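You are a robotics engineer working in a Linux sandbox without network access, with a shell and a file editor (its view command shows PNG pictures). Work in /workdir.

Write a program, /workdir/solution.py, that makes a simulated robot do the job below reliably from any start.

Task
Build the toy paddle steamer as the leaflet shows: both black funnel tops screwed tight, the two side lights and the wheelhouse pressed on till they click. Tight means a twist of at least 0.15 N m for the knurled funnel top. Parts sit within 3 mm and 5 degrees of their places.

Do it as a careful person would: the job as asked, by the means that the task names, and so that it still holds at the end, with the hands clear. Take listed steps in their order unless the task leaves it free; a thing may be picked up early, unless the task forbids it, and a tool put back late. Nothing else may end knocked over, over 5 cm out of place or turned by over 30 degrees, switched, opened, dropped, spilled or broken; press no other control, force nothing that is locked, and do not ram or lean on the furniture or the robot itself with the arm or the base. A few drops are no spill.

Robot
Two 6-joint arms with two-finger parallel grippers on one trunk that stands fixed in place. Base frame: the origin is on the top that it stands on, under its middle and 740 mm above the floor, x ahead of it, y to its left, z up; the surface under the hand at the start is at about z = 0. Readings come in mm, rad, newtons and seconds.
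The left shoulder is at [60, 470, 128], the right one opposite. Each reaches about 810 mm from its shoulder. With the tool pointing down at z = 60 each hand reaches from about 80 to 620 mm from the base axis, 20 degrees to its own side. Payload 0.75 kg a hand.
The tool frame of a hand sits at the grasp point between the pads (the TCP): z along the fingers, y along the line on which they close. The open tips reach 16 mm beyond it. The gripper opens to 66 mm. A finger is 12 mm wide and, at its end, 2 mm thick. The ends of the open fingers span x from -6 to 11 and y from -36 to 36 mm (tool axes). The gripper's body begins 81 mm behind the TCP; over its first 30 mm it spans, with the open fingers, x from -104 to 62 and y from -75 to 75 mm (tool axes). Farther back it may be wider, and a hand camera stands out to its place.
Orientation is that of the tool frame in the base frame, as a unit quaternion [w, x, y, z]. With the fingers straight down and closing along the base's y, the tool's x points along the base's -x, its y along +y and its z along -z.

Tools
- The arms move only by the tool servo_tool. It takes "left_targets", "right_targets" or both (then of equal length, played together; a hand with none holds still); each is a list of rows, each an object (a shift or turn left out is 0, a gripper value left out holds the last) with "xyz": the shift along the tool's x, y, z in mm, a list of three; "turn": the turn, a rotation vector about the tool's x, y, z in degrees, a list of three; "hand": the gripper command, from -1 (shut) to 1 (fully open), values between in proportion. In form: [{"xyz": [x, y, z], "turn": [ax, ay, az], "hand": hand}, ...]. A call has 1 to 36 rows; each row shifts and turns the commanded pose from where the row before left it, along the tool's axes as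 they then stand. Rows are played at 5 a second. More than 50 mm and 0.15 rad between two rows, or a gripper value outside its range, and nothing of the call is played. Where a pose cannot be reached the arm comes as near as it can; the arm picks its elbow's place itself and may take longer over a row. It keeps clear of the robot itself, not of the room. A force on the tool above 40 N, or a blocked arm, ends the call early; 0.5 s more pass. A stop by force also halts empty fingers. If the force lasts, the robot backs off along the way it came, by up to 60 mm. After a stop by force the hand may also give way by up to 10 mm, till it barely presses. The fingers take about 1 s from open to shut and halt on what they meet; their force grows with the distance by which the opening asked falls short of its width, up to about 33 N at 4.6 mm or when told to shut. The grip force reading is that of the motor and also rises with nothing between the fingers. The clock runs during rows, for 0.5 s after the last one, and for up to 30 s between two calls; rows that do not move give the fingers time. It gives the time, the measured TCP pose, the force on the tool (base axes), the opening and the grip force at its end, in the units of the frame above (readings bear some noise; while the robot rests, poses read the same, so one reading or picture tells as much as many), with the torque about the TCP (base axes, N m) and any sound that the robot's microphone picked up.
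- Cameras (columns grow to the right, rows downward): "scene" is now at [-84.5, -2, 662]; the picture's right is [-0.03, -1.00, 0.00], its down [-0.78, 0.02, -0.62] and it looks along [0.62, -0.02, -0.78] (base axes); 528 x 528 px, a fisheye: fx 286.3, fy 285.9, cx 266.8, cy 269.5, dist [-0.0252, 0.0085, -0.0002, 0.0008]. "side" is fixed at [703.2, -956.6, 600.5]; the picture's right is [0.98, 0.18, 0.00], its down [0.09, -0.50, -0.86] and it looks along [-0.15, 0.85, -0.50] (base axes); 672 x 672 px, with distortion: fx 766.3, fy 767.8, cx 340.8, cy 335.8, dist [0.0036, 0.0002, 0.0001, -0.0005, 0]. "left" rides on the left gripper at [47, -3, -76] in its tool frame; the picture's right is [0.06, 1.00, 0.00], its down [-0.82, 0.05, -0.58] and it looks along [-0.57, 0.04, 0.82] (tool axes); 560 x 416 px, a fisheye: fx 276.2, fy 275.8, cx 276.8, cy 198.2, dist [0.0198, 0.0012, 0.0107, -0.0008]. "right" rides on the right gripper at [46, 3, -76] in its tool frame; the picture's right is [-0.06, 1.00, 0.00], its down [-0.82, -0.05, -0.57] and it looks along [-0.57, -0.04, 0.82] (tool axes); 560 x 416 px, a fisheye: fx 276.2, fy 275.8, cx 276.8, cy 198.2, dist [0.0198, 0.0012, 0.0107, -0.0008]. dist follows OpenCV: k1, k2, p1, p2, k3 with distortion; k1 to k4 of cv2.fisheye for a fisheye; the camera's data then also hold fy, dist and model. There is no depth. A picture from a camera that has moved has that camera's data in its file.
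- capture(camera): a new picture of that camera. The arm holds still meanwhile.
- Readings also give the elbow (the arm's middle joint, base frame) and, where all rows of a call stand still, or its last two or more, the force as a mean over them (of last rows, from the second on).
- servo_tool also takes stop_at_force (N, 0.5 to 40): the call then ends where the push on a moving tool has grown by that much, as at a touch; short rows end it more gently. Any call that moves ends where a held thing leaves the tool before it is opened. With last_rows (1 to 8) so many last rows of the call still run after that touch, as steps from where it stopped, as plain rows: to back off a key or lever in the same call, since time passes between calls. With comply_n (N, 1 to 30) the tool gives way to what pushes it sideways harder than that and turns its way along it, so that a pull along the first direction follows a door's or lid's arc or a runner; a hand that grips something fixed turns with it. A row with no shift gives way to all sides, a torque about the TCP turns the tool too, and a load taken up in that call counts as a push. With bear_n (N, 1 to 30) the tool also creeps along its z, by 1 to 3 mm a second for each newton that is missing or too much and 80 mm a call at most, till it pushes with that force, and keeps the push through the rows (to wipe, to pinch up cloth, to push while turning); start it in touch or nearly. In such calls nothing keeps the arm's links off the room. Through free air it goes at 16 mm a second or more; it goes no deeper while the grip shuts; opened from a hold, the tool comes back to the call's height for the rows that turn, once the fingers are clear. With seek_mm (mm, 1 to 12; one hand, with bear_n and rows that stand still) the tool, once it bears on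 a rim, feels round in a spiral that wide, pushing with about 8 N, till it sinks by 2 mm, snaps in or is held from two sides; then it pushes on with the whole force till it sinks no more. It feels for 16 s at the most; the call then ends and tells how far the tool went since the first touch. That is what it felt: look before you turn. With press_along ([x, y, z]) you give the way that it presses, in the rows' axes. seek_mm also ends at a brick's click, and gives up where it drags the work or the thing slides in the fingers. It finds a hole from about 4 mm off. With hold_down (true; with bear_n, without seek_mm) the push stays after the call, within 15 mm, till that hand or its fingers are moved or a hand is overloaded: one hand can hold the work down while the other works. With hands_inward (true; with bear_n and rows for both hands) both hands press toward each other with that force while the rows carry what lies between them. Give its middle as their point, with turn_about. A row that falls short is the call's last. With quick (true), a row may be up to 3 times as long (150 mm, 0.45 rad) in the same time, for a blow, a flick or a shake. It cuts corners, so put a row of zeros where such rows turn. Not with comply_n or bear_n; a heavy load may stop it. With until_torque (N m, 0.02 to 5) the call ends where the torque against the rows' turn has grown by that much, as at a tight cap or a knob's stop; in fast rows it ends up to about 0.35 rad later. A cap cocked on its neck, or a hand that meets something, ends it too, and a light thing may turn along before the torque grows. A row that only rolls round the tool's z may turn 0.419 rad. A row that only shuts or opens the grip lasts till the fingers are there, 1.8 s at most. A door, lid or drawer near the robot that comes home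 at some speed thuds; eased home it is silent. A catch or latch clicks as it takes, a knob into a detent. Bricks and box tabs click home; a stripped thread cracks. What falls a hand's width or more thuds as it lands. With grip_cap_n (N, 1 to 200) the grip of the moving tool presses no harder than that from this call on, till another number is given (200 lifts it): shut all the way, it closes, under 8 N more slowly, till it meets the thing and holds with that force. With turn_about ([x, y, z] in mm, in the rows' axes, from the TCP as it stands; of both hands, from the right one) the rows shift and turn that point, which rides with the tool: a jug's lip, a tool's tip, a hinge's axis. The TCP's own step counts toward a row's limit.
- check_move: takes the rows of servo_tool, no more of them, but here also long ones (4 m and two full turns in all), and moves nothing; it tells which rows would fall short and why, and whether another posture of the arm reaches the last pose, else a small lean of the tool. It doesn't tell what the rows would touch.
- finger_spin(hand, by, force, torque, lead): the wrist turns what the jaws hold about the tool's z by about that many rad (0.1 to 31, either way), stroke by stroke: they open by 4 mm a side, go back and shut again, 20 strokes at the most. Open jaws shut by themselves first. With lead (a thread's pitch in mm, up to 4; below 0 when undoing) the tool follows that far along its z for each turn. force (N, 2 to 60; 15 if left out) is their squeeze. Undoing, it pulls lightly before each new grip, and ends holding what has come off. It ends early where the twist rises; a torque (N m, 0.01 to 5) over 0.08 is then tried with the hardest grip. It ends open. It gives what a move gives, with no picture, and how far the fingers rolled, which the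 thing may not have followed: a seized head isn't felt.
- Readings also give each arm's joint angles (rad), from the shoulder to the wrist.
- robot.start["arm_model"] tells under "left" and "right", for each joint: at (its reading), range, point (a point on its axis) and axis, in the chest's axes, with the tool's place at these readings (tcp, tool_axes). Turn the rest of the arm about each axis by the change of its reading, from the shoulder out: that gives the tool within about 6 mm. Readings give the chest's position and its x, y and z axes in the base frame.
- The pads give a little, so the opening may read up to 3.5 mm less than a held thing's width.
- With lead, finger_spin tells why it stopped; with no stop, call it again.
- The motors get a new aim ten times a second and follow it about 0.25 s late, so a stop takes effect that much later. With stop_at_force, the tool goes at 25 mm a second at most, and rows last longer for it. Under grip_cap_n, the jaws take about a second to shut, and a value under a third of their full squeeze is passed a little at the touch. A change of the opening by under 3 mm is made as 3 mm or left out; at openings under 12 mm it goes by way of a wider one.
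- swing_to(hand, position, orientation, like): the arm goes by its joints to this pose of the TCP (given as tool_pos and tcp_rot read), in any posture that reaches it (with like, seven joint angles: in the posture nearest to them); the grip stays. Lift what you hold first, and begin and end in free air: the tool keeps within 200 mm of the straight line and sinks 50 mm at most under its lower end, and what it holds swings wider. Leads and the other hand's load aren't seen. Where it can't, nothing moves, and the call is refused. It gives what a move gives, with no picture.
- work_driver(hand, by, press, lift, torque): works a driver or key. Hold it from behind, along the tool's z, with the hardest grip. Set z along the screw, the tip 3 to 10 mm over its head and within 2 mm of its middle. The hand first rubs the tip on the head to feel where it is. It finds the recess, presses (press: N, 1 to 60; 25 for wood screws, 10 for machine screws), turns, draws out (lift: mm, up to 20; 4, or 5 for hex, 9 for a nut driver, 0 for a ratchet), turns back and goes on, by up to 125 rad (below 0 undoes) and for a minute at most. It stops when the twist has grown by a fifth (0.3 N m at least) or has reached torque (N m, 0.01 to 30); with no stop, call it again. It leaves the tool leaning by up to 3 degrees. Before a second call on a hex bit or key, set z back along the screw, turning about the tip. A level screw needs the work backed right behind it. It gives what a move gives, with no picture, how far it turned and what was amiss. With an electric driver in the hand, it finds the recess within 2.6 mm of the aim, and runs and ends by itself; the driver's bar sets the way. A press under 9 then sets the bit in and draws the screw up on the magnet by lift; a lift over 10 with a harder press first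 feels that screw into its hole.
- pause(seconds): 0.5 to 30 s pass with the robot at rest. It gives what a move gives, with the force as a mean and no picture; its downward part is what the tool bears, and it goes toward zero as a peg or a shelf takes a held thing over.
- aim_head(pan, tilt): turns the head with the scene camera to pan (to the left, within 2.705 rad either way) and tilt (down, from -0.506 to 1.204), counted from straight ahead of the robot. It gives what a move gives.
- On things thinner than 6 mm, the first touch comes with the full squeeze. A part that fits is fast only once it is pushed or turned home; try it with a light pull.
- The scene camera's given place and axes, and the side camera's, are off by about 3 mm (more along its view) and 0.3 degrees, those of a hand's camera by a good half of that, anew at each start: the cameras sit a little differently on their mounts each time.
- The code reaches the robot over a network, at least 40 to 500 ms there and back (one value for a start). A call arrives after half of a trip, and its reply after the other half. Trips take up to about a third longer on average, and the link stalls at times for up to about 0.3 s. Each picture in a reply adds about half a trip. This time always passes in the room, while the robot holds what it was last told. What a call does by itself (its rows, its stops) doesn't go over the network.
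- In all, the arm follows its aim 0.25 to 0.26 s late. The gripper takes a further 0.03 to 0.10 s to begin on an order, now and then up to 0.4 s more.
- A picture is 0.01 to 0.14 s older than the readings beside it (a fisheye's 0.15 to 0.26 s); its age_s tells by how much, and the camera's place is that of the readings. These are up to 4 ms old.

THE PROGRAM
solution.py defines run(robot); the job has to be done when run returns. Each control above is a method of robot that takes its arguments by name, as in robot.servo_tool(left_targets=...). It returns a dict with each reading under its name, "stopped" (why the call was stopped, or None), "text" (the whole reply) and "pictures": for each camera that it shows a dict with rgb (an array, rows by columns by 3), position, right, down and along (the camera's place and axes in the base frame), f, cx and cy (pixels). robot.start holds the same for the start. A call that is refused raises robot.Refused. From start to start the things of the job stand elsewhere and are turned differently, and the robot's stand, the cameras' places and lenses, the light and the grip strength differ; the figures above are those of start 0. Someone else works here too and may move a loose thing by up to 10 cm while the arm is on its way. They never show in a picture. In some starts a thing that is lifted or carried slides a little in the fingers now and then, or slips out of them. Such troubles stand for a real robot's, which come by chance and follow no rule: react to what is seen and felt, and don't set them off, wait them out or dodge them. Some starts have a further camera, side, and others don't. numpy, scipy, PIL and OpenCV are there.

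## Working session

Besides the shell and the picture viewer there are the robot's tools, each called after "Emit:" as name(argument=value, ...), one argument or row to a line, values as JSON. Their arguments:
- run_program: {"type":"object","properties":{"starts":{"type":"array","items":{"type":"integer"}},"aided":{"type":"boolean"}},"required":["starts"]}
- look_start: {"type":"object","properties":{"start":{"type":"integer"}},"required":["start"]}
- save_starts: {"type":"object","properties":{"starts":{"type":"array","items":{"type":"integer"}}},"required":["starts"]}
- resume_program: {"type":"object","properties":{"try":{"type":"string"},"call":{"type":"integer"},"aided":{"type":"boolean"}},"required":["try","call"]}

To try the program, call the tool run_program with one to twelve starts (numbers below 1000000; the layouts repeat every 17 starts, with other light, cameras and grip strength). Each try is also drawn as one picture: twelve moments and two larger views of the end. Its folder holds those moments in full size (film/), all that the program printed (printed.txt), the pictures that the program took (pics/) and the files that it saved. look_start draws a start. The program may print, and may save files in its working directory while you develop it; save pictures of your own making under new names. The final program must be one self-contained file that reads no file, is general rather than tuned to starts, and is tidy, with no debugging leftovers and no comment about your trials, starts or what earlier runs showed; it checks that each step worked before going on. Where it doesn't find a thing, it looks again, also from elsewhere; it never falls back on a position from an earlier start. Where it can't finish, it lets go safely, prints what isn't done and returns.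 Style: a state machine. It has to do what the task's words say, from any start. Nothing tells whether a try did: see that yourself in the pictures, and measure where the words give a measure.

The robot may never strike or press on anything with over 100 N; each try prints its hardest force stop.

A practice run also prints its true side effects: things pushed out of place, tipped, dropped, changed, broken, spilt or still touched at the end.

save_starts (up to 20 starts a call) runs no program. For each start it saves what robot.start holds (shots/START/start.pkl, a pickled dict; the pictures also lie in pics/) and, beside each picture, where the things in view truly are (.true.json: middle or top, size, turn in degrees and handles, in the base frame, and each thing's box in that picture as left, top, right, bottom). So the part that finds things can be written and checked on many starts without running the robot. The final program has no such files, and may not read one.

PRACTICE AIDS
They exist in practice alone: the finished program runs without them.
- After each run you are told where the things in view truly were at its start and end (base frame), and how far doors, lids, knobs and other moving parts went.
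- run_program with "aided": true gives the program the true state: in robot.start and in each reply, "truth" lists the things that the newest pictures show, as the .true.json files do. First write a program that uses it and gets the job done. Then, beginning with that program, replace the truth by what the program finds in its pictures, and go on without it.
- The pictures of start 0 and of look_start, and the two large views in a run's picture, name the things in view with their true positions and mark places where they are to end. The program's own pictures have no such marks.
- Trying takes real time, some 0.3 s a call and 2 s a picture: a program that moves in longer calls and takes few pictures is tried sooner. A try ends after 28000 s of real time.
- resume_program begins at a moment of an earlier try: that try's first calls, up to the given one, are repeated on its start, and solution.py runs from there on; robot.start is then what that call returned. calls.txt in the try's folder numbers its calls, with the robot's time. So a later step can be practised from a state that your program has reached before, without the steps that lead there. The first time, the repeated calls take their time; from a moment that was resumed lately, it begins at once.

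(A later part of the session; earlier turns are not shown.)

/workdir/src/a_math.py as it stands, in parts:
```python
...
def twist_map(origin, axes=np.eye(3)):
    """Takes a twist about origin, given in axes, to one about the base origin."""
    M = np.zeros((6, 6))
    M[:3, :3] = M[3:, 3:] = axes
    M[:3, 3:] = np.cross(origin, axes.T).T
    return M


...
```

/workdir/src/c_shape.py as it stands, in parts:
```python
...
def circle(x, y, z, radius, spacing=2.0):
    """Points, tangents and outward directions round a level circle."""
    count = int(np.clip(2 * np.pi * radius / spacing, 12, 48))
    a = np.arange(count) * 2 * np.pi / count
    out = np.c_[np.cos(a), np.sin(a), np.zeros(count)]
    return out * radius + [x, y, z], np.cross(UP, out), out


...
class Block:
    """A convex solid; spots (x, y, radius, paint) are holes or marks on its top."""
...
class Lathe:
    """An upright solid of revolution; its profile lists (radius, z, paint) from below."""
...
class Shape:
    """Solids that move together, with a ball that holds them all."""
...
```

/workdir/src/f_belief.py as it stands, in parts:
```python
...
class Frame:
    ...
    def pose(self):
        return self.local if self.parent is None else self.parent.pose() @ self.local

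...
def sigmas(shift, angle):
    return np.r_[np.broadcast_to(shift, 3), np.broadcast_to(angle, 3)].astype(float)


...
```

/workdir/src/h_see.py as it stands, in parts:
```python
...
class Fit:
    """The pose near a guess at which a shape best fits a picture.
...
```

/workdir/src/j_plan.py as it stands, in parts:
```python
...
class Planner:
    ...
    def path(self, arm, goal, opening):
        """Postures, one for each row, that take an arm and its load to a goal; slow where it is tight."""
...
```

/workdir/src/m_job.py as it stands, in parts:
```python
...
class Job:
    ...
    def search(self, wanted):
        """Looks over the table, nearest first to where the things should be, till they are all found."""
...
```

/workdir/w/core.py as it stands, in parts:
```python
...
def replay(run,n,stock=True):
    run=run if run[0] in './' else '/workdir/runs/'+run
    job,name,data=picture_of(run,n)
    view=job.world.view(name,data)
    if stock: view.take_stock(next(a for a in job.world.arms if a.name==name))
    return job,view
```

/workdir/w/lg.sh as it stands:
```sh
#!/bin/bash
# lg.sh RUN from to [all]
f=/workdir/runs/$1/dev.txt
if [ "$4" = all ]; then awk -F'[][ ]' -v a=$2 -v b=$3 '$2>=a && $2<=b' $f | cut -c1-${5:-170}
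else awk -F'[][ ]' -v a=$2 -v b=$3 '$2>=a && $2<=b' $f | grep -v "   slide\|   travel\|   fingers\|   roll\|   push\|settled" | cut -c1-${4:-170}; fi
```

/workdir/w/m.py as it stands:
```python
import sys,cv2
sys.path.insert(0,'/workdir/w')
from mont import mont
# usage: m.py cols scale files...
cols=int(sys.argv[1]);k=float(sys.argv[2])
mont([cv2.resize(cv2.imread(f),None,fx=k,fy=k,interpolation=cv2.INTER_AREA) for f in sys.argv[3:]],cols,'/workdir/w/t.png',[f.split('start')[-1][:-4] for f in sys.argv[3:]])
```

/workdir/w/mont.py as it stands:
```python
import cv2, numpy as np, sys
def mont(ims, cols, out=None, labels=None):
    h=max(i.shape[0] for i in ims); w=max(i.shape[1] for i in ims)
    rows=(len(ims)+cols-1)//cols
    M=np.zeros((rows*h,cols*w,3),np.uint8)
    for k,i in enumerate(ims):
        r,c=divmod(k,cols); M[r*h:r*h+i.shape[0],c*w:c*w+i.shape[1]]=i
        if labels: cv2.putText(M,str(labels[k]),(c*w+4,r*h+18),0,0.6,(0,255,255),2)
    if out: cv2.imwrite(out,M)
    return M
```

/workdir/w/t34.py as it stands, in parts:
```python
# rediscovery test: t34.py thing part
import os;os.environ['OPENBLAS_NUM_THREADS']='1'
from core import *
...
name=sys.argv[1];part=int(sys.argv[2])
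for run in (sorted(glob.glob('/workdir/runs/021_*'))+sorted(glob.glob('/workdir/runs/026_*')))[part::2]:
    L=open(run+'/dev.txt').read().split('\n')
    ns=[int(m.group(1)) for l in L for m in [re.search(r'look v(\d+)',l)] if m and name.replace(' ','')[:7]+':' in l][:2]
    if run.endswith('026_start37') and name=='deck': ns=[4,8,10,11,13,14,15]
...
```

```bash
cd /workdir/w; ./lg.sh 026_start19 632 676 all 190; n=$(./lg.sh 026_start19 632 676 all | grep -o "look v[0-9]*" | cut -c6-); python m.py 3 0.45 $(for k in $n; do echo ../runs/026_start19/$k.jpg; done | head -6)
```

```text
[632 1097]   look v104 left hull:0.64 deck:0.80 roof:0.71 paddlew:0.63 afttop:0.75 forefun:0.75 aftfunn:0.79 redligh:0.61 smalltr:0.52 bigtray:0.72
[632 1097] CHOOSE fore top try 0.0 h -124.2 [290.8 215.   62.2]
[632 1097] INSPECT fore top try 1.0 h -124.2 [290.8 215.   62.2]
[633 1101]     travel l 9 at [593. 134. 120.] q [-55  63 113  -4  77  -1] off [2.5 5.9 3.6] bias [ 1 -5  6 -1 -3  6]
[635 1102]   look v105 left wheelho:0.62 foretop:0.87 smalltr:0.57
[635 1102]   plan None 7.8s
[635 1102] CHOOSE fore top try 1.0 h -124.2 [290.8 215.   62.2]
[635 1102] INSPECT fore top try 2.0 h -124.2 [290.8 215.   62.2]
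[636 1113]     travel l 6 at [562.  70. 104.] q [ -84   83   88   68  108 -123] off [-1.5 -2.3  1.6] bias [ 2 -5  9  4 -4  1]
[638 1114]   look v106 left wheelho:0.69 captain:0.71 sailor:0.72 foretop:0.81 smalltr:0.57
[638 1114]   plan None 8.3s
[638 1114] RAKE fore top try 2.0 h -124.2 [290.8 215.   62.2]
[639 1126]     travel l 9 at [650.  91.  66.] q [-56  91  85  -4  62  -3] off [1.6 1.8 3.1] bias [ 1 -5 12  0 -8  6]
[641 1128]   look v107 left wheelho:0.53 foretop:0.85 smalltr:0.62
[642 1130]     fingers 0.0 -> 0.0
[643 1132]     slide l by [ -0.1  -2.7 -24.9] off [ 0.3  1.7 -2.2] ang 7 F [ 2.2 -1.7  2.6]
[644 1132]     settled 1.5 in 2 off [ 0.4  0.6 -2.4] ang 7
[645 1134]     slide l by [-0.4 -0.6 -8.6] off [ 2.6 -1.   8.8] ang 18 F [-4.9  4.5  7.2] touch
[646 1138]     slide l by [-46.  -38.6  -7. ] off [-0.7 -1.5  1. ] ang 10 F [ 16.  -11.6  -4.2] touch
[647 1140]     slide l by [-0. -0. 35.] off [ 0.4 -1.9  1.7] ang 7 F [ 0.3 -0.6 -5.7] touch
[647 1140] CHOOSE fore top try 2.0 h -124.1 [290.9 215.   62.2]
[647 1140] INSPECT fore top try 3.0 h -124.1 [290.9 215.   62.2]
[648 1142]     travel l 5 at [534.  67. 160.] q [-75  75  71  16 128 -48] off [-1.  -2.5 -3. ] bias [ 1 -8 12 -3 -7  8]
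[650 1144]   look v108 left wheelho:0.74 foretop:0.77 captain:0.77 sailor:0.74 smalltr:0.40
[650 1144]   FLIPPED fore top
[650 1144]   plan None 8.6s
[650 1144] CHOOSE fore top try 3.0 h -123.9 [290.9 215.   62.2]
[650 1144] INSPECT fore top try 4.0 h -123.9 [290.9 215.   62.2]
[651 1157]     travel l 9 at [633. 177. 108.] q [-29  82  88 -77 107 121] off [2.9 3.3 5.7] bias [ 1 -3 10 -8 -3 11]
[653 1159]   look v109 left wheelho:0.63 foretop:0.96 smalltr:0.60 bigtray:0.65
[653 1159]   plan None 8.6s
[653 1159] RAKE fore top try 4.0 h -124.3 [290.9 215.   62.2]
[654 1171]     travel l 8 at [650.  85.  65.] q [-56  92  83  -6  62   1] off [-1.4 -2.6  1.6] bias [ 1 -3 13 -3 -6  5]
[656 1172]   look v110 left wheelho:0.53 foretop:0.83 smalltr:0.56
[657 1174]     fingers 0.0 -> 0.0
[658 1176]     slide l by [  1.2   1.8 -24. ] off [-0.3 -0.6 -1.9] ang 9 F [ 4.7 -3.2  3.5]
[658 1176]     settled 1.5 in 1 off [-0.3 -0.6 -1.9] ang 9
[659 1178]     slide l by [ 0.3  0.6 -9.1] off [ 3.3 -2.5  9. ] ang 23 F [ 8.5 -6.   7.1] touch
[660 1182]     slide l by [-46.  -38.6  -7. ] off [-1.1 -1.2 -0.1] ang 5 F [ 14.5 -10.5  -3.9] touch
[661 1184]     slide l by [-0. -0. 35.] off [-0.3 -2.4  1.1] ang 7 F [ 1.8 -1.1 -5.3] touch
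[661 1184] CHOOSE fore top try 4.0 h -124.3 [290.9 215.   62.2]
[661 1184] INSPECT fore top try 5.0 h -124.3 [290.9 215.   62.2]
[662 1187]     travel l 10 at [485.  33. 127.] q [ -98   69  105   70  109 -129] off [-3.  -5.3 -4.2] bias [  4 -11  25   0 -15   1]
[664 1188]   look v111 left foretop:0.26! captain:0.70 wheelho:0.71 sailor:0.66 liferin:0.75 smalltr:0.56 bigtray:0.58
[664 1188] CHOOSE fore top try 5.0 h -124.3 [290.9 215.   62.2]
[664 1188] INSPECT fore top try 6.0 h -124.3 [290.9 215.   62.2]
[665 1192]     travel l 10 at [570. 113. 166.] q [-54  75  70 -25 128  45] off [1.7 2.7 3.9] bias [  3  -8  23  -3 -13   7]
[667 1194]   look v112 left wheelho:0.74 foretop:0.86 smalltr:0.65 bigtray:0.72
[667 1194]   plan None 8.7s
[667 1194] RAKE fore top try 6.0 h -123.9 [290.9 215.   62.2]
[668 1206]     travel l 6 at [655.  90.  66.] q [-56  93  81  -5  63  -1] off [1.6 3.6 2.6] bias [  2  -7  23  -3 -15   6]
[670 1207]   look v113 left wheelho:0.55 foretop:0.84 smalltr:0.59
[671 1209]     fingers 0.0 -> 0.0
[672 1211]     slide l by [ -0.6  -3.2 -25.6] off [-2.4 -1.1 -2.3] ang 6 F [ 2.8 -0.9  3.5]
[673 1212]     settled 1.5 in 2 off [-0.3 -1.1 -2. ] ang 16
[674 1213]     slide l by [ 0.3  1.1 -9. ] off [ 2.3 -0.6  8.5] ang 19 F [-10.2   5.8   7.6] touch
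[675 1217]     slide l by [-46.  -38.6  -7. ] off [-0.5 -1.7  0.2] ang 5 F [ 16.2 -11.9  -4. ] touch
[676 1220]     slide l by [-0. -0. 35.] off [-0.3 -2.3  1.7] ang 6 F [ 0.5 -0.1 -5.1] touch
[676 1220] CHOOSE fore top try 6.0 h -123.9 [290.9 215.   62.2]
[676 1220] INSPECT fore top try 7.0 h -123.9 [290.9 215.   62.2]
```

View /workdir/w/t.png

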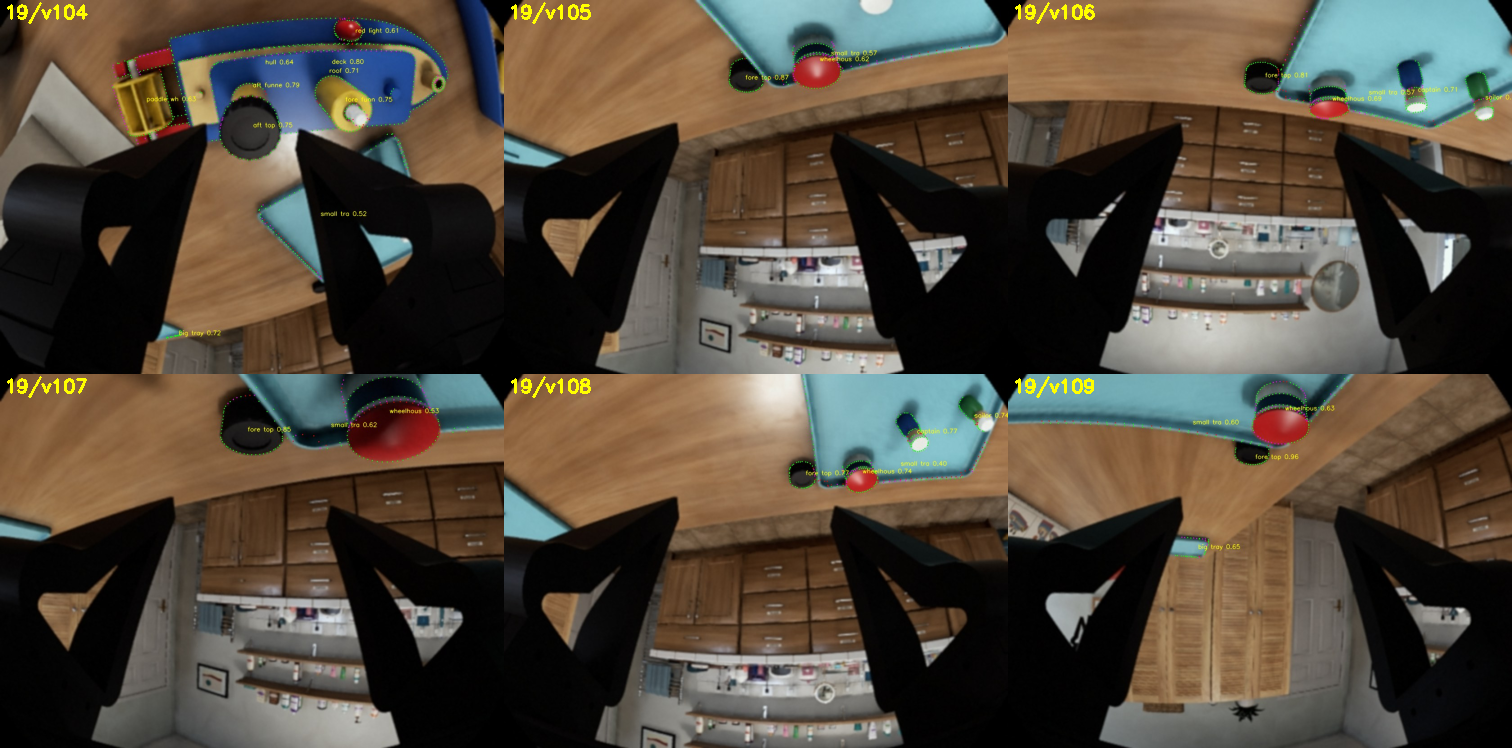

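```bash
cd /workdir/w; cat ../runs/026_start41/printed.txt; c=$(grep -m1 "PRESS green" ../runs/026_start41/dev.txt | cut -d' ' -f1 | tr -d '['); ./lg.sh 026_start41 $((c-14)) $((c+62)) all 170
```

```text
setback 108 take green light the thing is not where it was
setback 175 press green light stopped in row 2 (left hand): the force on the tool passed its limit a
setback 199 press green light stopped in row 2 (left hand): the force on the tool passed its limit a
setback 219 press green light stopped in row 2 (left hand): the force on the tool passed its limit a
t 1522 calls 952 pics 158 real 3993 left 0
[153 329]     slide l by [1.3 0.2 5.2] off [-1.3  0.6 -3.3] ang 9 F [  9.5 -12.9  -1.2]
[153 329]     settled 1.5 in 2 off [-1.3  0.6 -3.3] ang 9
[155 330]   look v034 left hull:0.61 paddlew:0.58 deck:0.66 greenli:0.53 bigtray:0.55
[156 331]     slide l by [ 0.1 -0.4 -0.7] off [-0.7  0.8  1. ] ang 5 F [ 4.6 -5.3 -0.5]
[158 333]     slide l by [ 0.9 -1.  -1.2] off [ 0.3 -1.2  0.6] ang 4 F [-8.6 11.9 -1.3]
[161 336]     settled 0.5 in 5 off [-0.6  0.3 -0.1] ang 11
[162 337]     slide l by [-0.  -0.  -6.9] off [ 0.6 -1.4  4.1] ang 6 F [ 4.9 -5.3 10.6] touch
[163 338]     push 5 moved [0. 0. 0.] F [ 1.4 -0.5 10.5]
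[164 342]     rub 0 moved [-0.1 -0.4 -0.7] F [-6.   6.5  6.6]
[165 345]     rub 5 moved [-0.   0.2 -0.5] F [ 1.  -0.9 12. ]
[166 348]     rub -5 moved [-1.8 -0.3 -3.8] F [-4.5  3.8  6.1]
[166 348]   coax from 8.6 True h 3.7 xy [-1.9 -1.6]
[166 348]   lower from 9.0 to 6.0 True h 3.7 xy [-1.9 -1.6]
[166 348] PRESS green light try 3.0 h 3.7 [369.8 -12.   86.5]
[167 350]     push 6 moved [-0.  -0.1 -0.1] F [-5.9  6.6  9.1]
[168 351]     push 11 moved [-0.2  0.  -0.3] F [-4.4  4.6 13.6]
[169 352]     push 16 moved [-0.3 -0.1 -0.3] F [-4.7  4.4 17.8]
[170 353]     push 20 moved [-0.2  0.2 -0.9] F [ 4.  -6.1 24.8]
[171 354]     push 24 moved [-0.1 -0.  -1.6] F [ 2.4 -3.3 25.8]
[172 355]     push 28 moved [-0.5  0.9 -6.1] F [ 1.7 -2.2 28.2]
[173 356]     push 32 moved [-0.1 -0.1  0.1] F [ 3.9 -4.9 38.2]
[174 358]    !! servo_tool stopped in row 2 (left hand): the force on the tool passed its limit at 40 N (the readings are from after the stop); the commanded pose is now 
[175 358]     fix_aim
[175 358] SETBACK stopped in row 2 (left hand): the force on the tool passed its limit at 40 N (the readings are from after the stop); the commanded pose is now the measu
[175 358] RECOVER green light try 3.0 h -5.0 [369.8 -12.   86.5]
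[176 360]     slide l by [-0. -0. 25.] off [-0.8  1.6 -7.4] ang 16 F [ 1.8 -2.2 -7. ]
[178 361]   hunt hull False [369.9 -12.    1.5]
[178 361]   look v035 left hull:0.26! paddlew:0.28! deck:0.66 greenli:0.50! bigtray:0.54
[179 369]     travel l 19 at [364. 469. 240.] q [  0 -20 175   0 158   0] off [1.  0.3 1.9] bias [ 0 -9  7  0 -5 -1]
[182 371] INSERT green light try 4.0 h 184.0 [386.9  13.3  85. ]
[183 376]     travel l 16 at [433.  68.  83.] q [-82  65 109  -6 129  90] off [1.6 3.  3.6] bias [-1 -5  3 -3 -4  1]
[185 377]   look v036 left hull:0.64 paddlew:0.53 boiler:0.54 deck:0.65 greenli:0.57 bigtray:0.56
[186 379]     slide l by [ 16.4   5.7 -12.8] off [-0.2  0.5  1. ] ang 3 F [-10.5  10.   -0.4]
[186 379]     settled 1.5 in 1 off [-0.2  0.5  1. ] ang 3
[186 379]     settled 1.5 in 0 off [-0.2  0.5  1. ] ang 3
[188 380]   look v037 left hull:0.64 paddlew:0.39! deck:0.66 greenli:0.43 bigtray:0.45
[189 382]     slide l by [-1.1 -0.  -7. ] off [ 0.   0.3 -0.7] ang 7 F [ 11.2 -11.6   0. ]
[189 382]     settled 0.5 in 0 off [ 0.   0.3 -0.7] ang 7
[190 383]     slide l by [-0.  -0.  -6.3] off [-1.   1.   0.8] ang 2 F [-6.7  5.8  2.7] touch
[190 383]   lower from 9.0 to 6.0 True h 5.3 xy [-1.   1.2]
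[190 383] PRESS green light try 4.0 h 5.3 [401.7  17.1  85.2]
[191 384]     push 6 moved [ 0.5 -0.7 -0.1] F [ 5.2 -6.8 11.4]
[192 385]     push 11 moved [-0.1 -0.  -0.2] F [ 5.  -6.  15.5]
[193 386]     push 16 moved [-0.2 -0.  -0.5] F [ 5.7 -6.8 19.3]
[194 387]     push 20 moved [-0.1  1.2 -3.6] F [ 5.5 -5.7 19.4]
[195 388]     push 24 moved [-0.3  0.4 -1.7] F [ 8.7 -8.6 26.4]
[196 390]     push 28 moved [-0.4 -0.2 -0.2] F [ 8.3 -9.5 33.1]
[197 391]     push 32 moved [-0.1 -0.1 -0.1] F [ 7.8 -8.  36.1]
[198 392]    !! servo_tool stopped in row 2 (left hand): the force on the tool passed its limit at 40 N (the readings are from after the stop); the commanded pose is now 
[199 393]     fix_aim
[199 393] SETBACK stopped in row 2 (left hand): the force on the tool passed its limit at 40 N (the readings are from after the stop); the commanded pose is now the measu
[199 393] RECOVER green light try 4.0 h -0.5 [401.7  17.1  85.2]
[200 395]     slide l by [-0. -0. 25.] off [ 0.2 -1.2  0.4] ang 5 F [-0.8 -0.8 -4.7]
[202 396]   look v038 left hull:0.63 paddlew:0.56 deck:0.68 greenli:0.03! bigtray:0.52
[202 396] INSERT green light try 5.0 h 25.3 [401.8  17.   85.1]
[203 398]     travel l 2 at [446.  71.  79.] q [-78  67 108 -11 125  96] off [0.  0.2 3.4] bias [ 0 -2  2 -4 -2  2]
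[205 399]   look v039 left hull:0.61 paddlew:0.55 greenli:0.00! deck:0.61 bigtray:0.46
[206 400]     slide l by [ -0.8   1.1 -11.1] off [-0.2 -0.7 -0.4] ang 2 F [ 0.4 -0.6  3. ]
[206 400]     settled 1.5 in 1 off [-0.2 -0.7 -0.4] ang 2
[206 400]     settled 1.5 in 0 off [-0.2 -0.7 -0.4] ang 2
[208 402]   look v040 left hull:0.63 paddlew:0.48! greenli:0.10! deck:0.65 bigtray:0.47
[209 403]     slide l by [-0.6  1.3 -2.5] off [ 0.1 -0.5  1.4] ang 2 F [ 9.  -9.2 -0.9]
[209 403]     settled 0.5 in 0 off [ 0.1 -0.5  1.4] ang 2
[210 404]     slide l by [-0.  -0.  -8.4] off [-0.9  0.4 -1.6] ang 3 F [ 0.  -2.3  3.6] touch
[210 404]   lower from 9.0 to 6.0 True h 2.9 xy [-0.8 -0.1]
[210 404] PRESS green light try 5.0 h 2.9 [401.9  17.   85.1]
[211 406]     push 6 moved [-0.1  1.6 -3.8] F [ 5.2 -6.1 10.6]
[212 407]     push 11 moved [-0.2 -0.  -0. ] F [ 5.1 -7.  16.9]
[213 408]     push 16 moved [-0.3 -0.2 -0. ] F [ 0.8 -2.7 20.3]
[214 409]     push 20 moved [-0.3 -0.3 -0.2] F [ 7.6 -9.  25.7]
[215 410]     push 24 moved [-0.3 -0.2 -0.1] F [ 6.2 -7.5 29.6]
[216 411]     push 28 moved [-0.2 -0.1 -0. ] F [ 10.2 -11.1  33.4]
[217 412]     push 32 moved [-0.1 -0.   0.2] F [ 3.5 -5.9 36.2]
[218 413]    !! servo_tool stopped in row 2 (left hand): the force on the tool passed its limit at 40 N (the readings are from after the stop); the commanded pose is now 
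[219 414]     fix_aim
[219 414] SETBACK stopped in row 2 (left hand): the force on the tool passed its limit at 40 N (the readings are from after the stop); the commanded pose is now the measu
[219 414] RECOVER green light try 5.0 h -0.4 [401.9  17.   85.1]
[220 416]     slide l by [-0. -0. 25.] off [-0.6 -0.  -2.2] ang 4 F [ 0.5 -0.9 -4.8]
[222 417]   look v041 left hull:0.63 paddlew:0.57 deck:0.67 greenli:0.11! bigtray:0.45
[222 417] SET_DOWN green light try 6.0 h 23.1 [401.6  17.3  85.2]
[223 422]     travel l 16 at [349. 300.  47.] q [-51   1 222 -10  73  68] off [ 0.3 -0.2  3.4] bias [ 1  1  2 -3 -2  1]
[225 423]   look v042 left mast:0.57 hull:0.58 greenli:0.25! wheelho:0.56 sailor:0.56 captain:0.26! cabin:0.59 smalltr:0.52 bigtray:0.75
[226 425]     slide l by [ -0.8   1.4 -23. ] off [-0.7 -1.3  1.3] ang 10 F [ 0.  -0.9  3.7]
[226 425]     settled 1.5 in 0 off [-0.7 -1.3  1.3] ang 10
[227 426]     slide l by [ 0.7  1.3 -7.8] off [-0.3 -0.3  0.3] ang 1 F [-3.6  0.2  4. ] touch
[228 427]     fingers 23.4 -> 23.8
```

```bash
cd /workdir/w; for s in 27 32; do c=$(grep -m1 "CHOOSE mast" ../runs/026_start$s/dev.txt | cut -d' ' -f1 | tr -d '['); ./lg.sh 026_start$s $((c+1)) $((c+62)) 210 | grep -v END; done
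```

```text
[802 1133]   look v127 left hull:0.40 deck:0.52 mast:0.62 roof:0.52! liferin:0.52 captain:0.59 smalltr:0.61
[802 1133]   plan mast left cost 0.7 lean 0 griptilt 0 w 17.6 at [464. 353.  68.] stop None 0.6s
[802 1133] TAKE mast try 1.0 h -37.9 [319.5 337.  -60. ]
[805 1138]   look v128 left hull:0.66 mast:0.61 deck:0.10! smalltr:0.70
[811 1145]   look v129 left mast:0.32! hull:0.58 smalltr:0.57
[811 1145] INSERT mast try 1.0 h -10.4 [319.6 337.2 -60. ]
[814 1153]   look v130 left hull:0.63 deck:0.75 mast:0.28! roof:0.66 wheelho:0.76 liferin:0.61 captain:0.65 greenli:0.69 smalltr:0.80
[817 1155]   look v131 left hull:0.70 deck:0.76 mast:0.27! roof:0.43 wheelho:0.78 liferin:0.59 captain:0.63 smalltr:0.86
[822 1163]     rub 0 moved [-0.7  0.4 -0. ] F [-2.8  0.3 10.4]
[823 1166]     rub 5 moved [1.1 0.3 0.1] F [ 3.9 -2.1 11.2]
[824 1169]     rub -5 moved [ 0.1 -1.3 -0.1] F [-2.1  1.  10. ]
[825 1172]     rub -5 moved [ 0.1 -0.6 -0.1] F [-0.2 -0.2 11.5]
[826 1175]     rub 5 moved [0.6 2.4 0.1] F [ 3.3 -1.3 12.7]
[826 1175]   coax from 19.6 False h 19.6 xy [2.9 0.1]
[826 1175]   lower from 19.4 to 0.0 False h 19.6 xy [2.9 0.1]
[829 1177]   look v132 left hull:0.70 deck:0.77 mast:0.32! roof:0.37! wheelho:0.77 liferin:0.59 captain:0.63 smalltr:0.68
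[833 1180]   look v133 left hull:0.66 deck:0.76 mast:0.32! roof:0.40! wheelho:0.78 liferin:0.59 captain:0.63 smalltr:0.77
[841 1190]     rub 0 moved [-0.  -0.1  0.1] F [-0.8 -0.7 11.6]
[842 1193]     rub 5 moved [ 0.4  0.2 -0.1] F [ 0.8 -2.  10.1]
[843 1196]     rub -5 moved [ 0.3 -1.8  0.4] F [-3.4  1.7  6. ]
[844 1200]     rub -5 moved [-0.3 -0.1  0. ] F [ 3.4 -2.2 11.1]
[845 1203]     rub 5 moved [ 1.3  2.7 -0.4] F [-0.1 -0.4 10.5]
[845 1203]   coax from 19.3 False h 19.3 xy [ 2.9 -0.2]
[845 1203]   lower from 19.4 to 0.0 False h 19.3 xy [ 2.9 -0.2]
[848 1205]   look v134 left hull:0.68 deck:0.74 mast:0.30! roof:0.52 wheelho:0.79 liferin:0.59 captain:0.68 smalltr:0.84
[851 1207]   look v135 left hull:0.68 deck:0.73 mast:0.30! roof:0.50 wheelho:0.76 liferin:0.61 captain:0.67 smalltr:0.87
[857 1213]   lower from 19.3 to 0.0 True h -0.6 xy [ 1.2 -0.2]
[857 1213] RELEASE mast try 1.0 h -0.6 [319.7 337.1 -60. ]
[859 1217] VERIFY mast try 1.0 h 0.0 [319.7 337.1 -60. ]
[861 1218]   look v136 left hull:0.64 deck:0.67 roof:0.55 wheelho:0.79 mast:0.53 liferin:0.64 captain:0.69 greenli:0.62 smalltr:0.82 bigtray:0.73
[861 1218]   seated True [ 0.7  0.4 -0.6] 0.9
[861 1218] CHOOSE  try 0.0  [320.6 337.  -59.8]
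[861 1218] FINISH  try 0.0  [320.6 337.  -59.8]
[908 1314]   look v143 left hull:0.62 deck:0.64 mast:0.67 roof:0.66 greenli:0.73 smalltr:0.65
[908 1314]   plan mast left cost 0.6 lean 0 griptilt 0 w 17.6 at [464. 408.  68.] stop None 0.6s
[908 1314] TAKE mast try 1.0 h -38.0 [350.  114.1  94.1]
[911 1318]   look v144 left hull:0.68 mast:0.66 smalltr:0.59 bigtray:0.79
[919 1327]   look v145 left mast:0.61 hull:0.68 smalltr:0.64
[919 1327] INSERT mast try 1.0 h -9.6 [349.9 114.4  94.1]
[922 1332]   look v146 left hull:0.59 deck:0.71 mast:0.57 roof:0.69 liferin:0.64 captain:0.77 smalltr:0.69 bigtray:0.76
[925 1334]   look v147 left hull:0.60 deck:0.67 mast:0.52 liferin:0.67 captain:0.78 smalltr:0.75 bigtray:0.75
[935 1344]   lower from 19.4 to 0.0 True h 0.2 xy [ 0.5 -0.9]
[935 1344] RELEASE mast try 1.0 h 0.2 [349.9 114.2  94.2]
[937 1347] VERIFY mast try 1.0 h 0.0 [349.9 114.2  94.2]
[939 1348]   look v148 left hull:0.62 deck:0.64 roof:0.61 mast:0.55 wheelho:0.50 liferin:0.55 captain:0.72 greenli:0.65 smalltr:0.65 bigtray:0.76
[939 1348]   seated True [-0.7 -0.1  0.2] 0.4
[939 1348] CHOOSE  try 0.0  [349.9 113.9  94.3]
[939 1348] FINISH  try 0.0  [349.9 113.9  94.3]
```

```bash
cd /workdir/w; cat > t35.py <<'E'
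import glob,re
for run in sorted(glob.glob('/workdir/runs/02[16]_*')):
    L=open(run+'/dev.txt').read().split('\n');out=[]
    for i,l in enumerate(L):
        m=re.search(r'\] PRESS (\w+).* h ([-\d.]+)',l)
        if not m: continue
        h=float(m.group(2));row=[];snap=''
        for l2 in L[i+1:]:
            if re.search(r'\] [A-Z]',l2): break
            if 'heard' in l2: snap=re.search(r"heard: ([^']*)",l2).group(1)[:9]
            m2=re.search(r'push (\d+) moved \[(.*?)\] F \[(.*?)\]',l2)
            if m2 and int(m2.group(1))>1:
                h+=float(m2.group(2).split()[2]);row.append((int(m2.group(1)),h,float(m2.group(3).split()[2])))
        out.append('%s %d:h%.1f>%.1f F%.0f %s'%(m.group(1)[:3],row[-1][0],row[-2][1] if len(row)>1 else 99,row[-1][1],max(r[2] for r in row),snap or 'NONE'))
    print(run[-11:],' | '.join(out))
E
python t35.py
```

```text
Traceback (most recent call last):
  File "/workdir/w/t35.py", line 14, in <module>
    out.append('%s %d:h%.1f>%.1f F%.0f %s'%(m.group(1)[:3],row[-1][0],row[-2][1] if len(row)>1 else 99,row[-1][1],max(r[2] for r in row),snap or 'NONE'))
                                                           ~~~^^^^
IndexError: list index out of range
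```

```bash
cd /workdir/w; python m.py 3 0.45 ../runs/026_start41/v03[4-9].jpg ../runs/026_start27/v12[89].jpg ../runs/026_start27/v13[06].jpg ../runs/026_start32/v14[68].jpg
```

```text
(no output)
```

View /workdir/w/t.png

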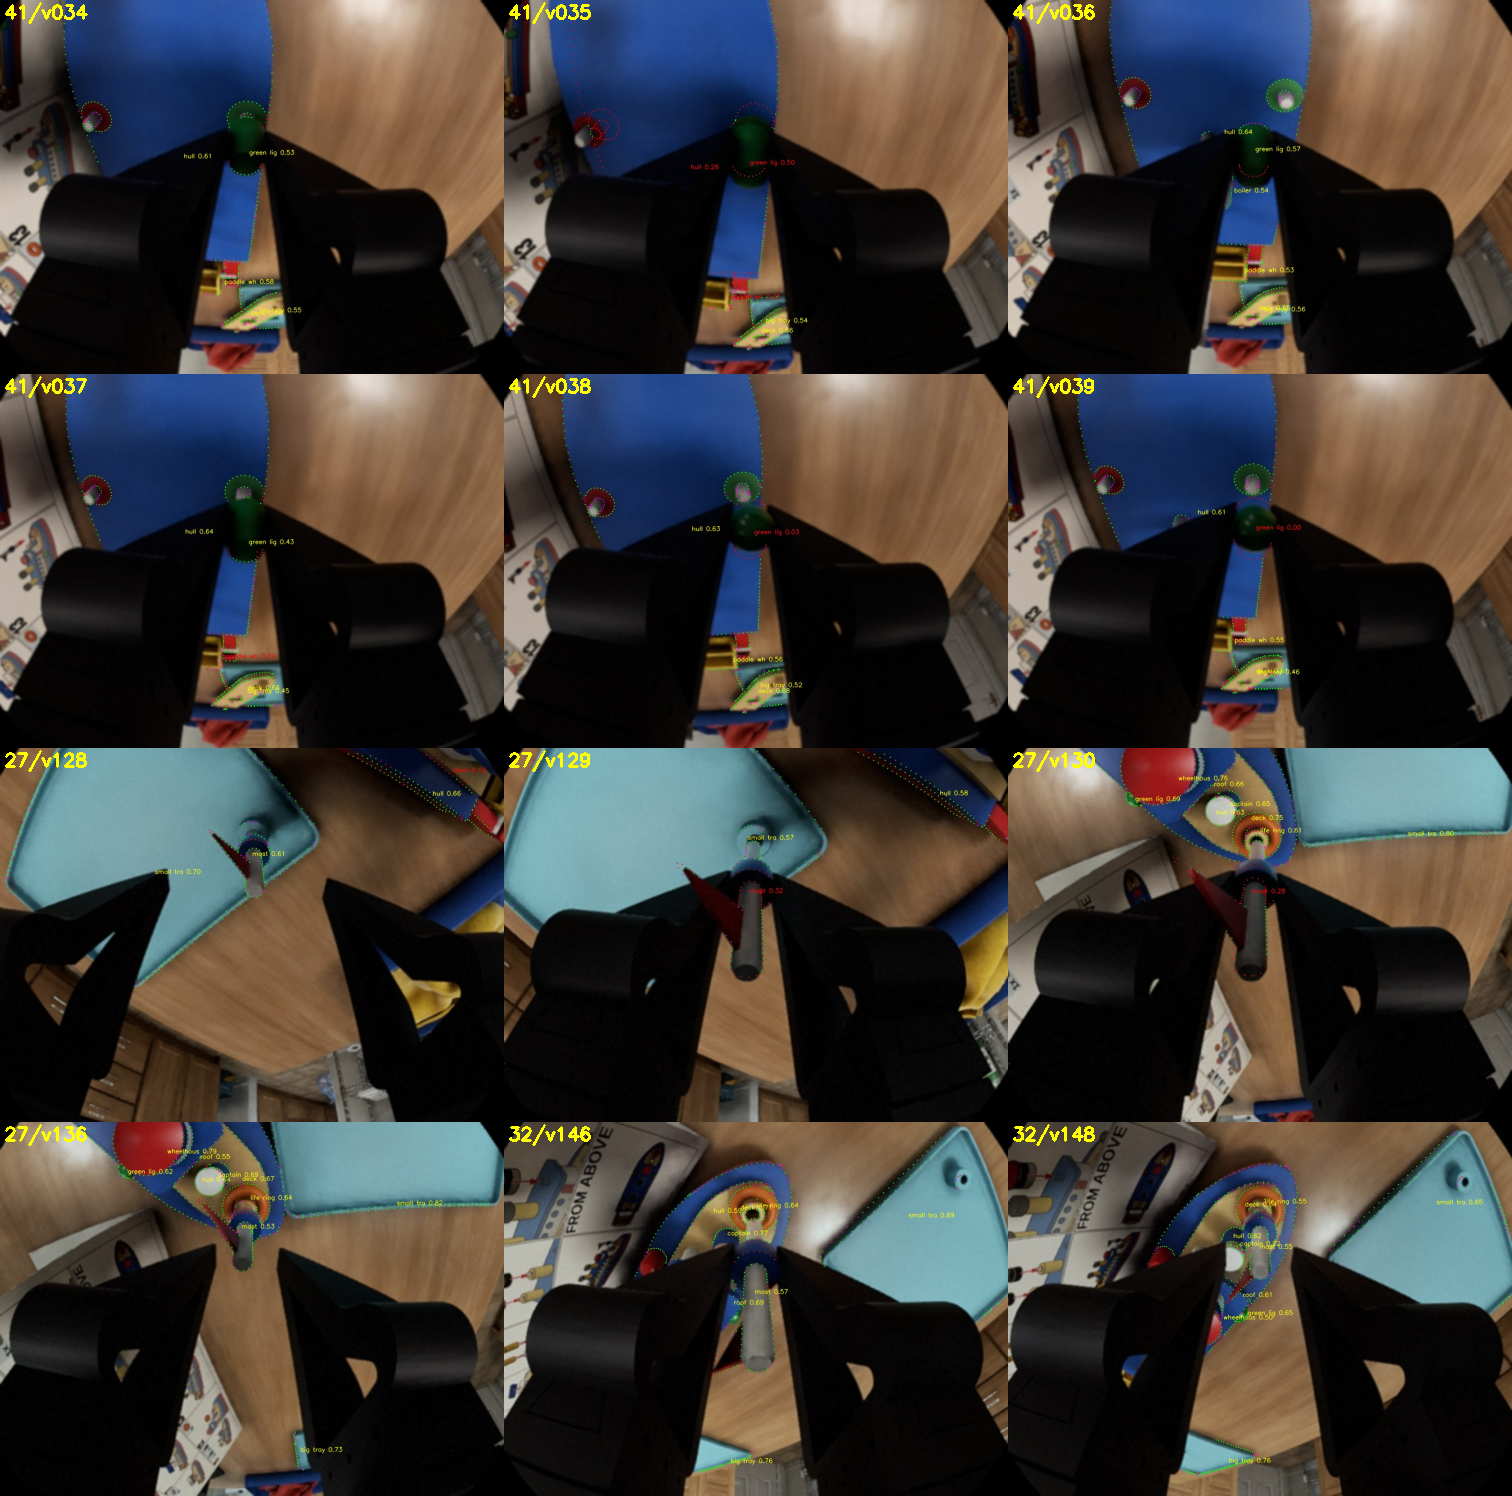

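```bash
cd /workdir/w; sed -i 's/^        out.append(/        if row: out.append(/' t35.py; python t35.py
```

```text
021_start17 
021_start18 
021_start20 
021_start21 
021_start22 
021_start23 
021_start24 
021_start25 
021_start26 
021_start28 
021_start29 
021_start30 
026_start19 
026_start27 
026_start31 
026_start32 
026_start33 
026_start34 
026_start35 
026_start37 
026_start38 
026_start39 
026_start41 
026_start47 
```

```bash
cd /workdir/w; sed -i "s/if re.search(r'\\\\] \[A-Z\]',l2): break/if re.match(r'\\\\[[\\\\d ]*\\\\] [A-Z]',l2): break/" t35.py; grep -n break t35.py; python t35.py
```

```text
9:            if re.match(r'\[[\d ]*\] [A-Z]',l2): break
021_start17 gre 20:h3.1>-1.1 F22 snap | red 16:h4.1>0.6 F18 snap | whe 16:h0.7>-0.5 F18 snap
021_start18 gre 16:h3.3>-0.7 F14 snap | red 16:h4.4>0.5 F17 snap | whe 16:h0.8>0.1 F17 snap
021_start20 gre 20:h4.4>0.7 F20 snap | red 24:h3.9>-0.5 F22 snap | whe 16:h0.4>-0.2 F20 snap
021_start21 gre 20:h3.7>-1.5 F25 snap | whe 20:h0.7>-0.2 F23 snap
021_start22 
021_start23 gre 20:h4.2>0.4 F22 snap | red 16:h4.6>1.0 F17 snap | whe 20:h1.5>0.7 F24 snap
021_start24 gre 24:h3.5>-0.5 F24 snap | red 28:h4.2>-0.2 F26 snap | whe 16:h0.7>-0.6 F15 snap
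021_start25 gre 16:h4.7>1.1 F15 snap | red 16:h2.6>0.3 F16 snap | whe 16:h0.9>0.3 F20 snap
021_start26 gre 20:h4.1>-0.2 F20 snap | red 16:h5.3>1.3 F15 snap | whe 20:h0.8>-0.3 F24 snap
021_start28 gre 24:h4.0>-0.4 F21 snap | red 16:h4.2>0.9 F19 snap | whe 24:h0.8>0.0 F25 snap
021_start29 gre 20:h4.4>0.4 F23 snap | red 20:h3.3>-0.3 F21 snap | whe 11:h2.3>0.6 F15 snap
021_start30 
026_start19 gre 20:h2.9>-1.1 F22 snap | red 20:h3.5>-1.2 F22 snap
026_start27 gre 16:h3.0>-0.8 F17 snap | red 20:h3.1>-1.0 F21 snap | whe 24:h-0.2>-0.9 F24 snap
026_start31 gre 24:h3.4>-1.0 F26 snap | red 24:h3.7>-0.1 F26 snap | whe 16:h1.2>0.2 F17 snap
026_start32 gre 20:h5.3>1.5 F18 snap | red 20:h4.6>1.1 F22 snap | whe 24:h1.1>0.2 F29 snap
026_start33 
026_start34 gre 11:h4.2>1.1 F16 snap | red 16:h4.2>0.6 F18 snap | whe 24:h2.3>1.6 F26 snap
026_start35 gre 20:h3.6>0.3 F24 snap | red 16:h2.0>0.4 F18 snap | whe 24:h-0.1>-0.8 F25 snap
026_start37 
026_start38 gre 11:h3.4>0.7 F18 snap | red 24:h4.3>0.3 F28 snap | whe 24:h1.1>-0.0 F24 snap
026_start39 
026_start41 gre 32:h-5.6>-5.5 F38 NONE | gre 32:h-1.0>-1.1 F36 NONE | gre 32:h-1.2>-1.0 F36 NONE | gre 6:h99.0>-0.6 F11 snap | red 16:h4.2>0.3 F16 snap | whe 16:h0.8>-0.4 F17 snap
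026_start47 gre 24:h2.9>-0.4 F24 snap
```

```bash
cd /workdir/w; cat > t36.py <<'E'
from core import *
import sys
ims=[]
for a in sys.argv[2:]:
    run,n=a.split(':');job,v=replay(run,int(n));th=job.world.things[sys.argv[1]];f=v.fits[th]
    k=4;im=cv2.resize((np.clip(v.picture.rgb[:,:,::-1],0,1)**.6*255).astype(np.uint8),None,fx=k,fy=k,interpolation=cv2.INTER_CUBIC)
    for p,dd,ww in zip(f.outline.pixels,f.misfit,f.sure):
        cv2.circle(im,tuple(int(round(x*k+(k-1)/2)) for x in p),1,(0,0,255) if ww==0 else (0,255,0) if abs(dd)<.8 else (255,0,255),-1)
    c=((f.outline.pixels.min(0)+f.outline.pixels.max(0))/2*k).astype(int)
    im=cv2.getRectSubPix(im,(520,680),tuple(map(float,c)))
    cv2.putText(im,'%s %.2f'%(a[-7:],f.score),(3,20),0,.6,(0,255,255),1);ims.append(im)
while len(ims)%3: ims.append(0*ims[0])
cv2.imwrite('t.png',np.vstack([np.hstack(ims[i:i+3]) for i in range(0,len(ims),3)]))
E
python t36.py mast 026_start27:127 026_start27:128 026_start27:130 026_start27:136 026_start32:145 026_start32:146
```

```text
(no output)
```

View /workdir/w/t.png

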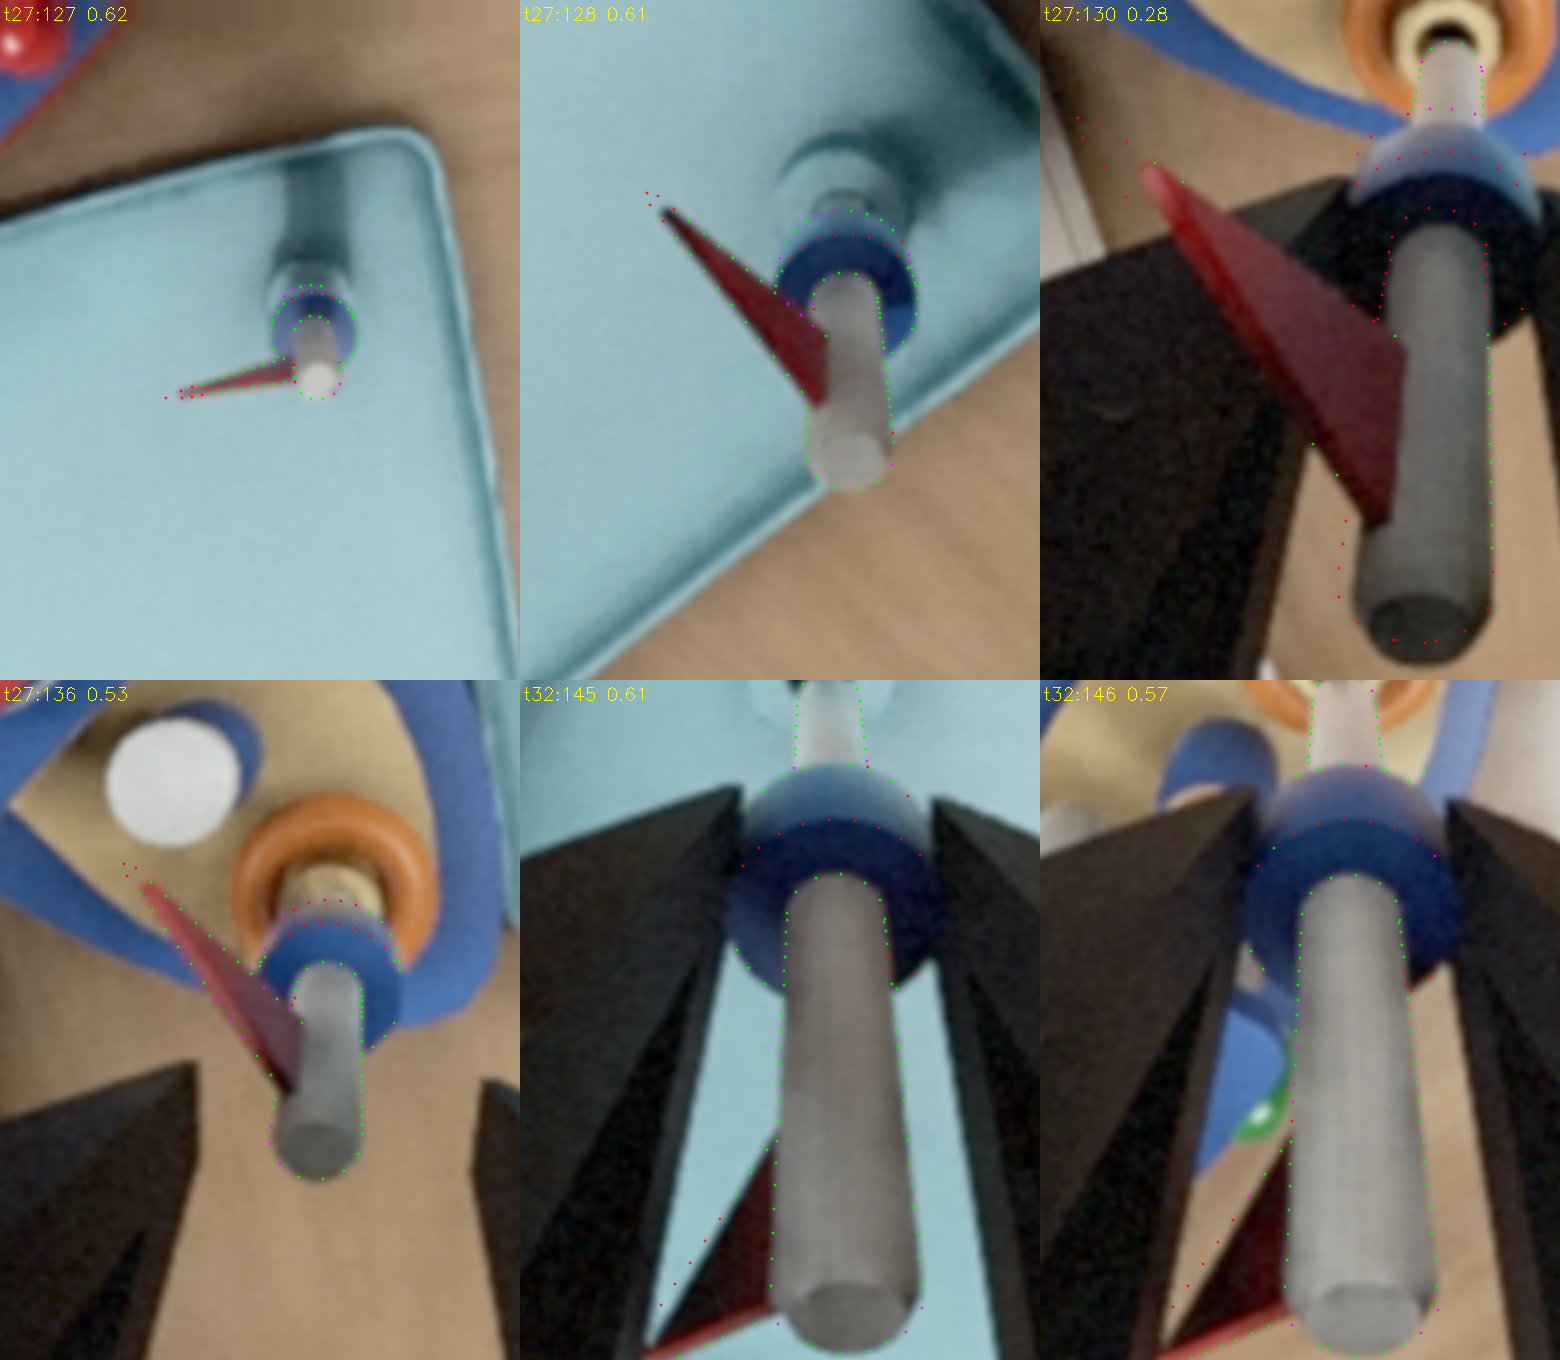

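```bash
cd /workdir/w; cat > t37.py <<'E'
import os;os.environ['OPENBLAS_NUM_THREADS']='1'
from core import *
import sys,re
V=[]
for run in sorted(glob.glob('/workdir/runs/021_*'))+sorted(glob.glob('/workdir/runs/026_*')):
    L=open(run+'/dev.txt').read()
    if 'CHOOSE mast' not in L: continue
    ns=[int(x) for x in re.findall(r'look v(\d+)',L[L.index('CHOOSE mast'):])]
    for n in sorted(set(ns[:4]+ns[-1:])):
        job,v=replay(run,n);th=job.world.things['mast']
        if th not in v.fits: continue
        V.append((os.path.basename(run),n,v.picture,v.camera.pose(),th.pose(),v.around(th),v.fits[th].score))
print(len(V),flush=True)
def shape(p):
    r,c0,c1,cr,top,tx,tz,z0,z1,th,tw=p
    pole=Lathe([(0,0,WHITE),(r,0,WHITE),(r,c0,WHITE),(cr,c0,BLUE),(cr,c1,BLUE),(r,c1,BLUE),(r,top-1,WHITE),(r-1,top,WHITE),(0,top,WHITE)])
    flag=[(x,y,z) for x,z in ((-3,z0),(-3,z1),(-tx,tz-tw),(-tx,tz+tw)) for y in (-th,th)]
    return Shape(pole,Block(flag,RED,spacing=2))
def run_fits(p,search=False):
    S=shape(p);out=[]
    for k,(r,n,P,cam,T,around,s) in enumerate(V):
        root=twist_map(np.zeros(3),cam[:3,:3].T)*sigmas((1,1,2),(.01,.01,.1))
        f=Fit(P,cam,[(S,np.eye(4))],T,around,0,root@root.T*(1 if search else 1e-6),root@root.T)
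        out.append(f)
    return out
p=np.array([4,45.5,57.7,8.8,100,25.5,87,78,96,.7,.3]);steps=np.array([.15,.5,.5,.15,.6,.6,.6,.8,.8,.2,.25])
for rnd in range(3):
    F=run_fits(p,True)
    V=[v[:4]+(f.pose() if f.score>v[6]-.03 else v[4],)+v[5:6]+(f.score,) for v,f in zip(V,F)]
    best=np.mean([f.score for f in run_fits(p)]);print(rnd,p,best,flush=True)
    for j in range(len(p)):
        for s in (1,-1):
            moved=False
            for _ in range(4):
                q=p.copy();q[j]+=s*steps[j]
                if q[j]<=0.04: break
                sc=np.mean([f.score for f in run_fits(q)])
                if sc<=best: break
                p,best,moved=q,sc,True
            if moved: break
    steps*=.7
print(p,best)
E
time timeout 570 python t37.py
```

```text
85
0 [  4.   45.5  57.7   8.8 100.   25.5  87.   78.   96.    0.7   0.3] 0.5776291203663477
1 [  4.    46.    57.7    8.95 100.    24.9   86.4   77.2   96.     0.7    0.55] 0.5855063072114902
2 [  4.    46.35  57.7    8.95 100.    24.9   85.98  77.2   96.     0.7    0.55] 0.5893617096096615
[  4.    46.11  57.7    8.95 100.    24.9   85.98  77.2   96.     0.7    0.55] 0.5895341467306381
real	1m53.567s
user	1m50.422s
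sys	0m2.303s
```

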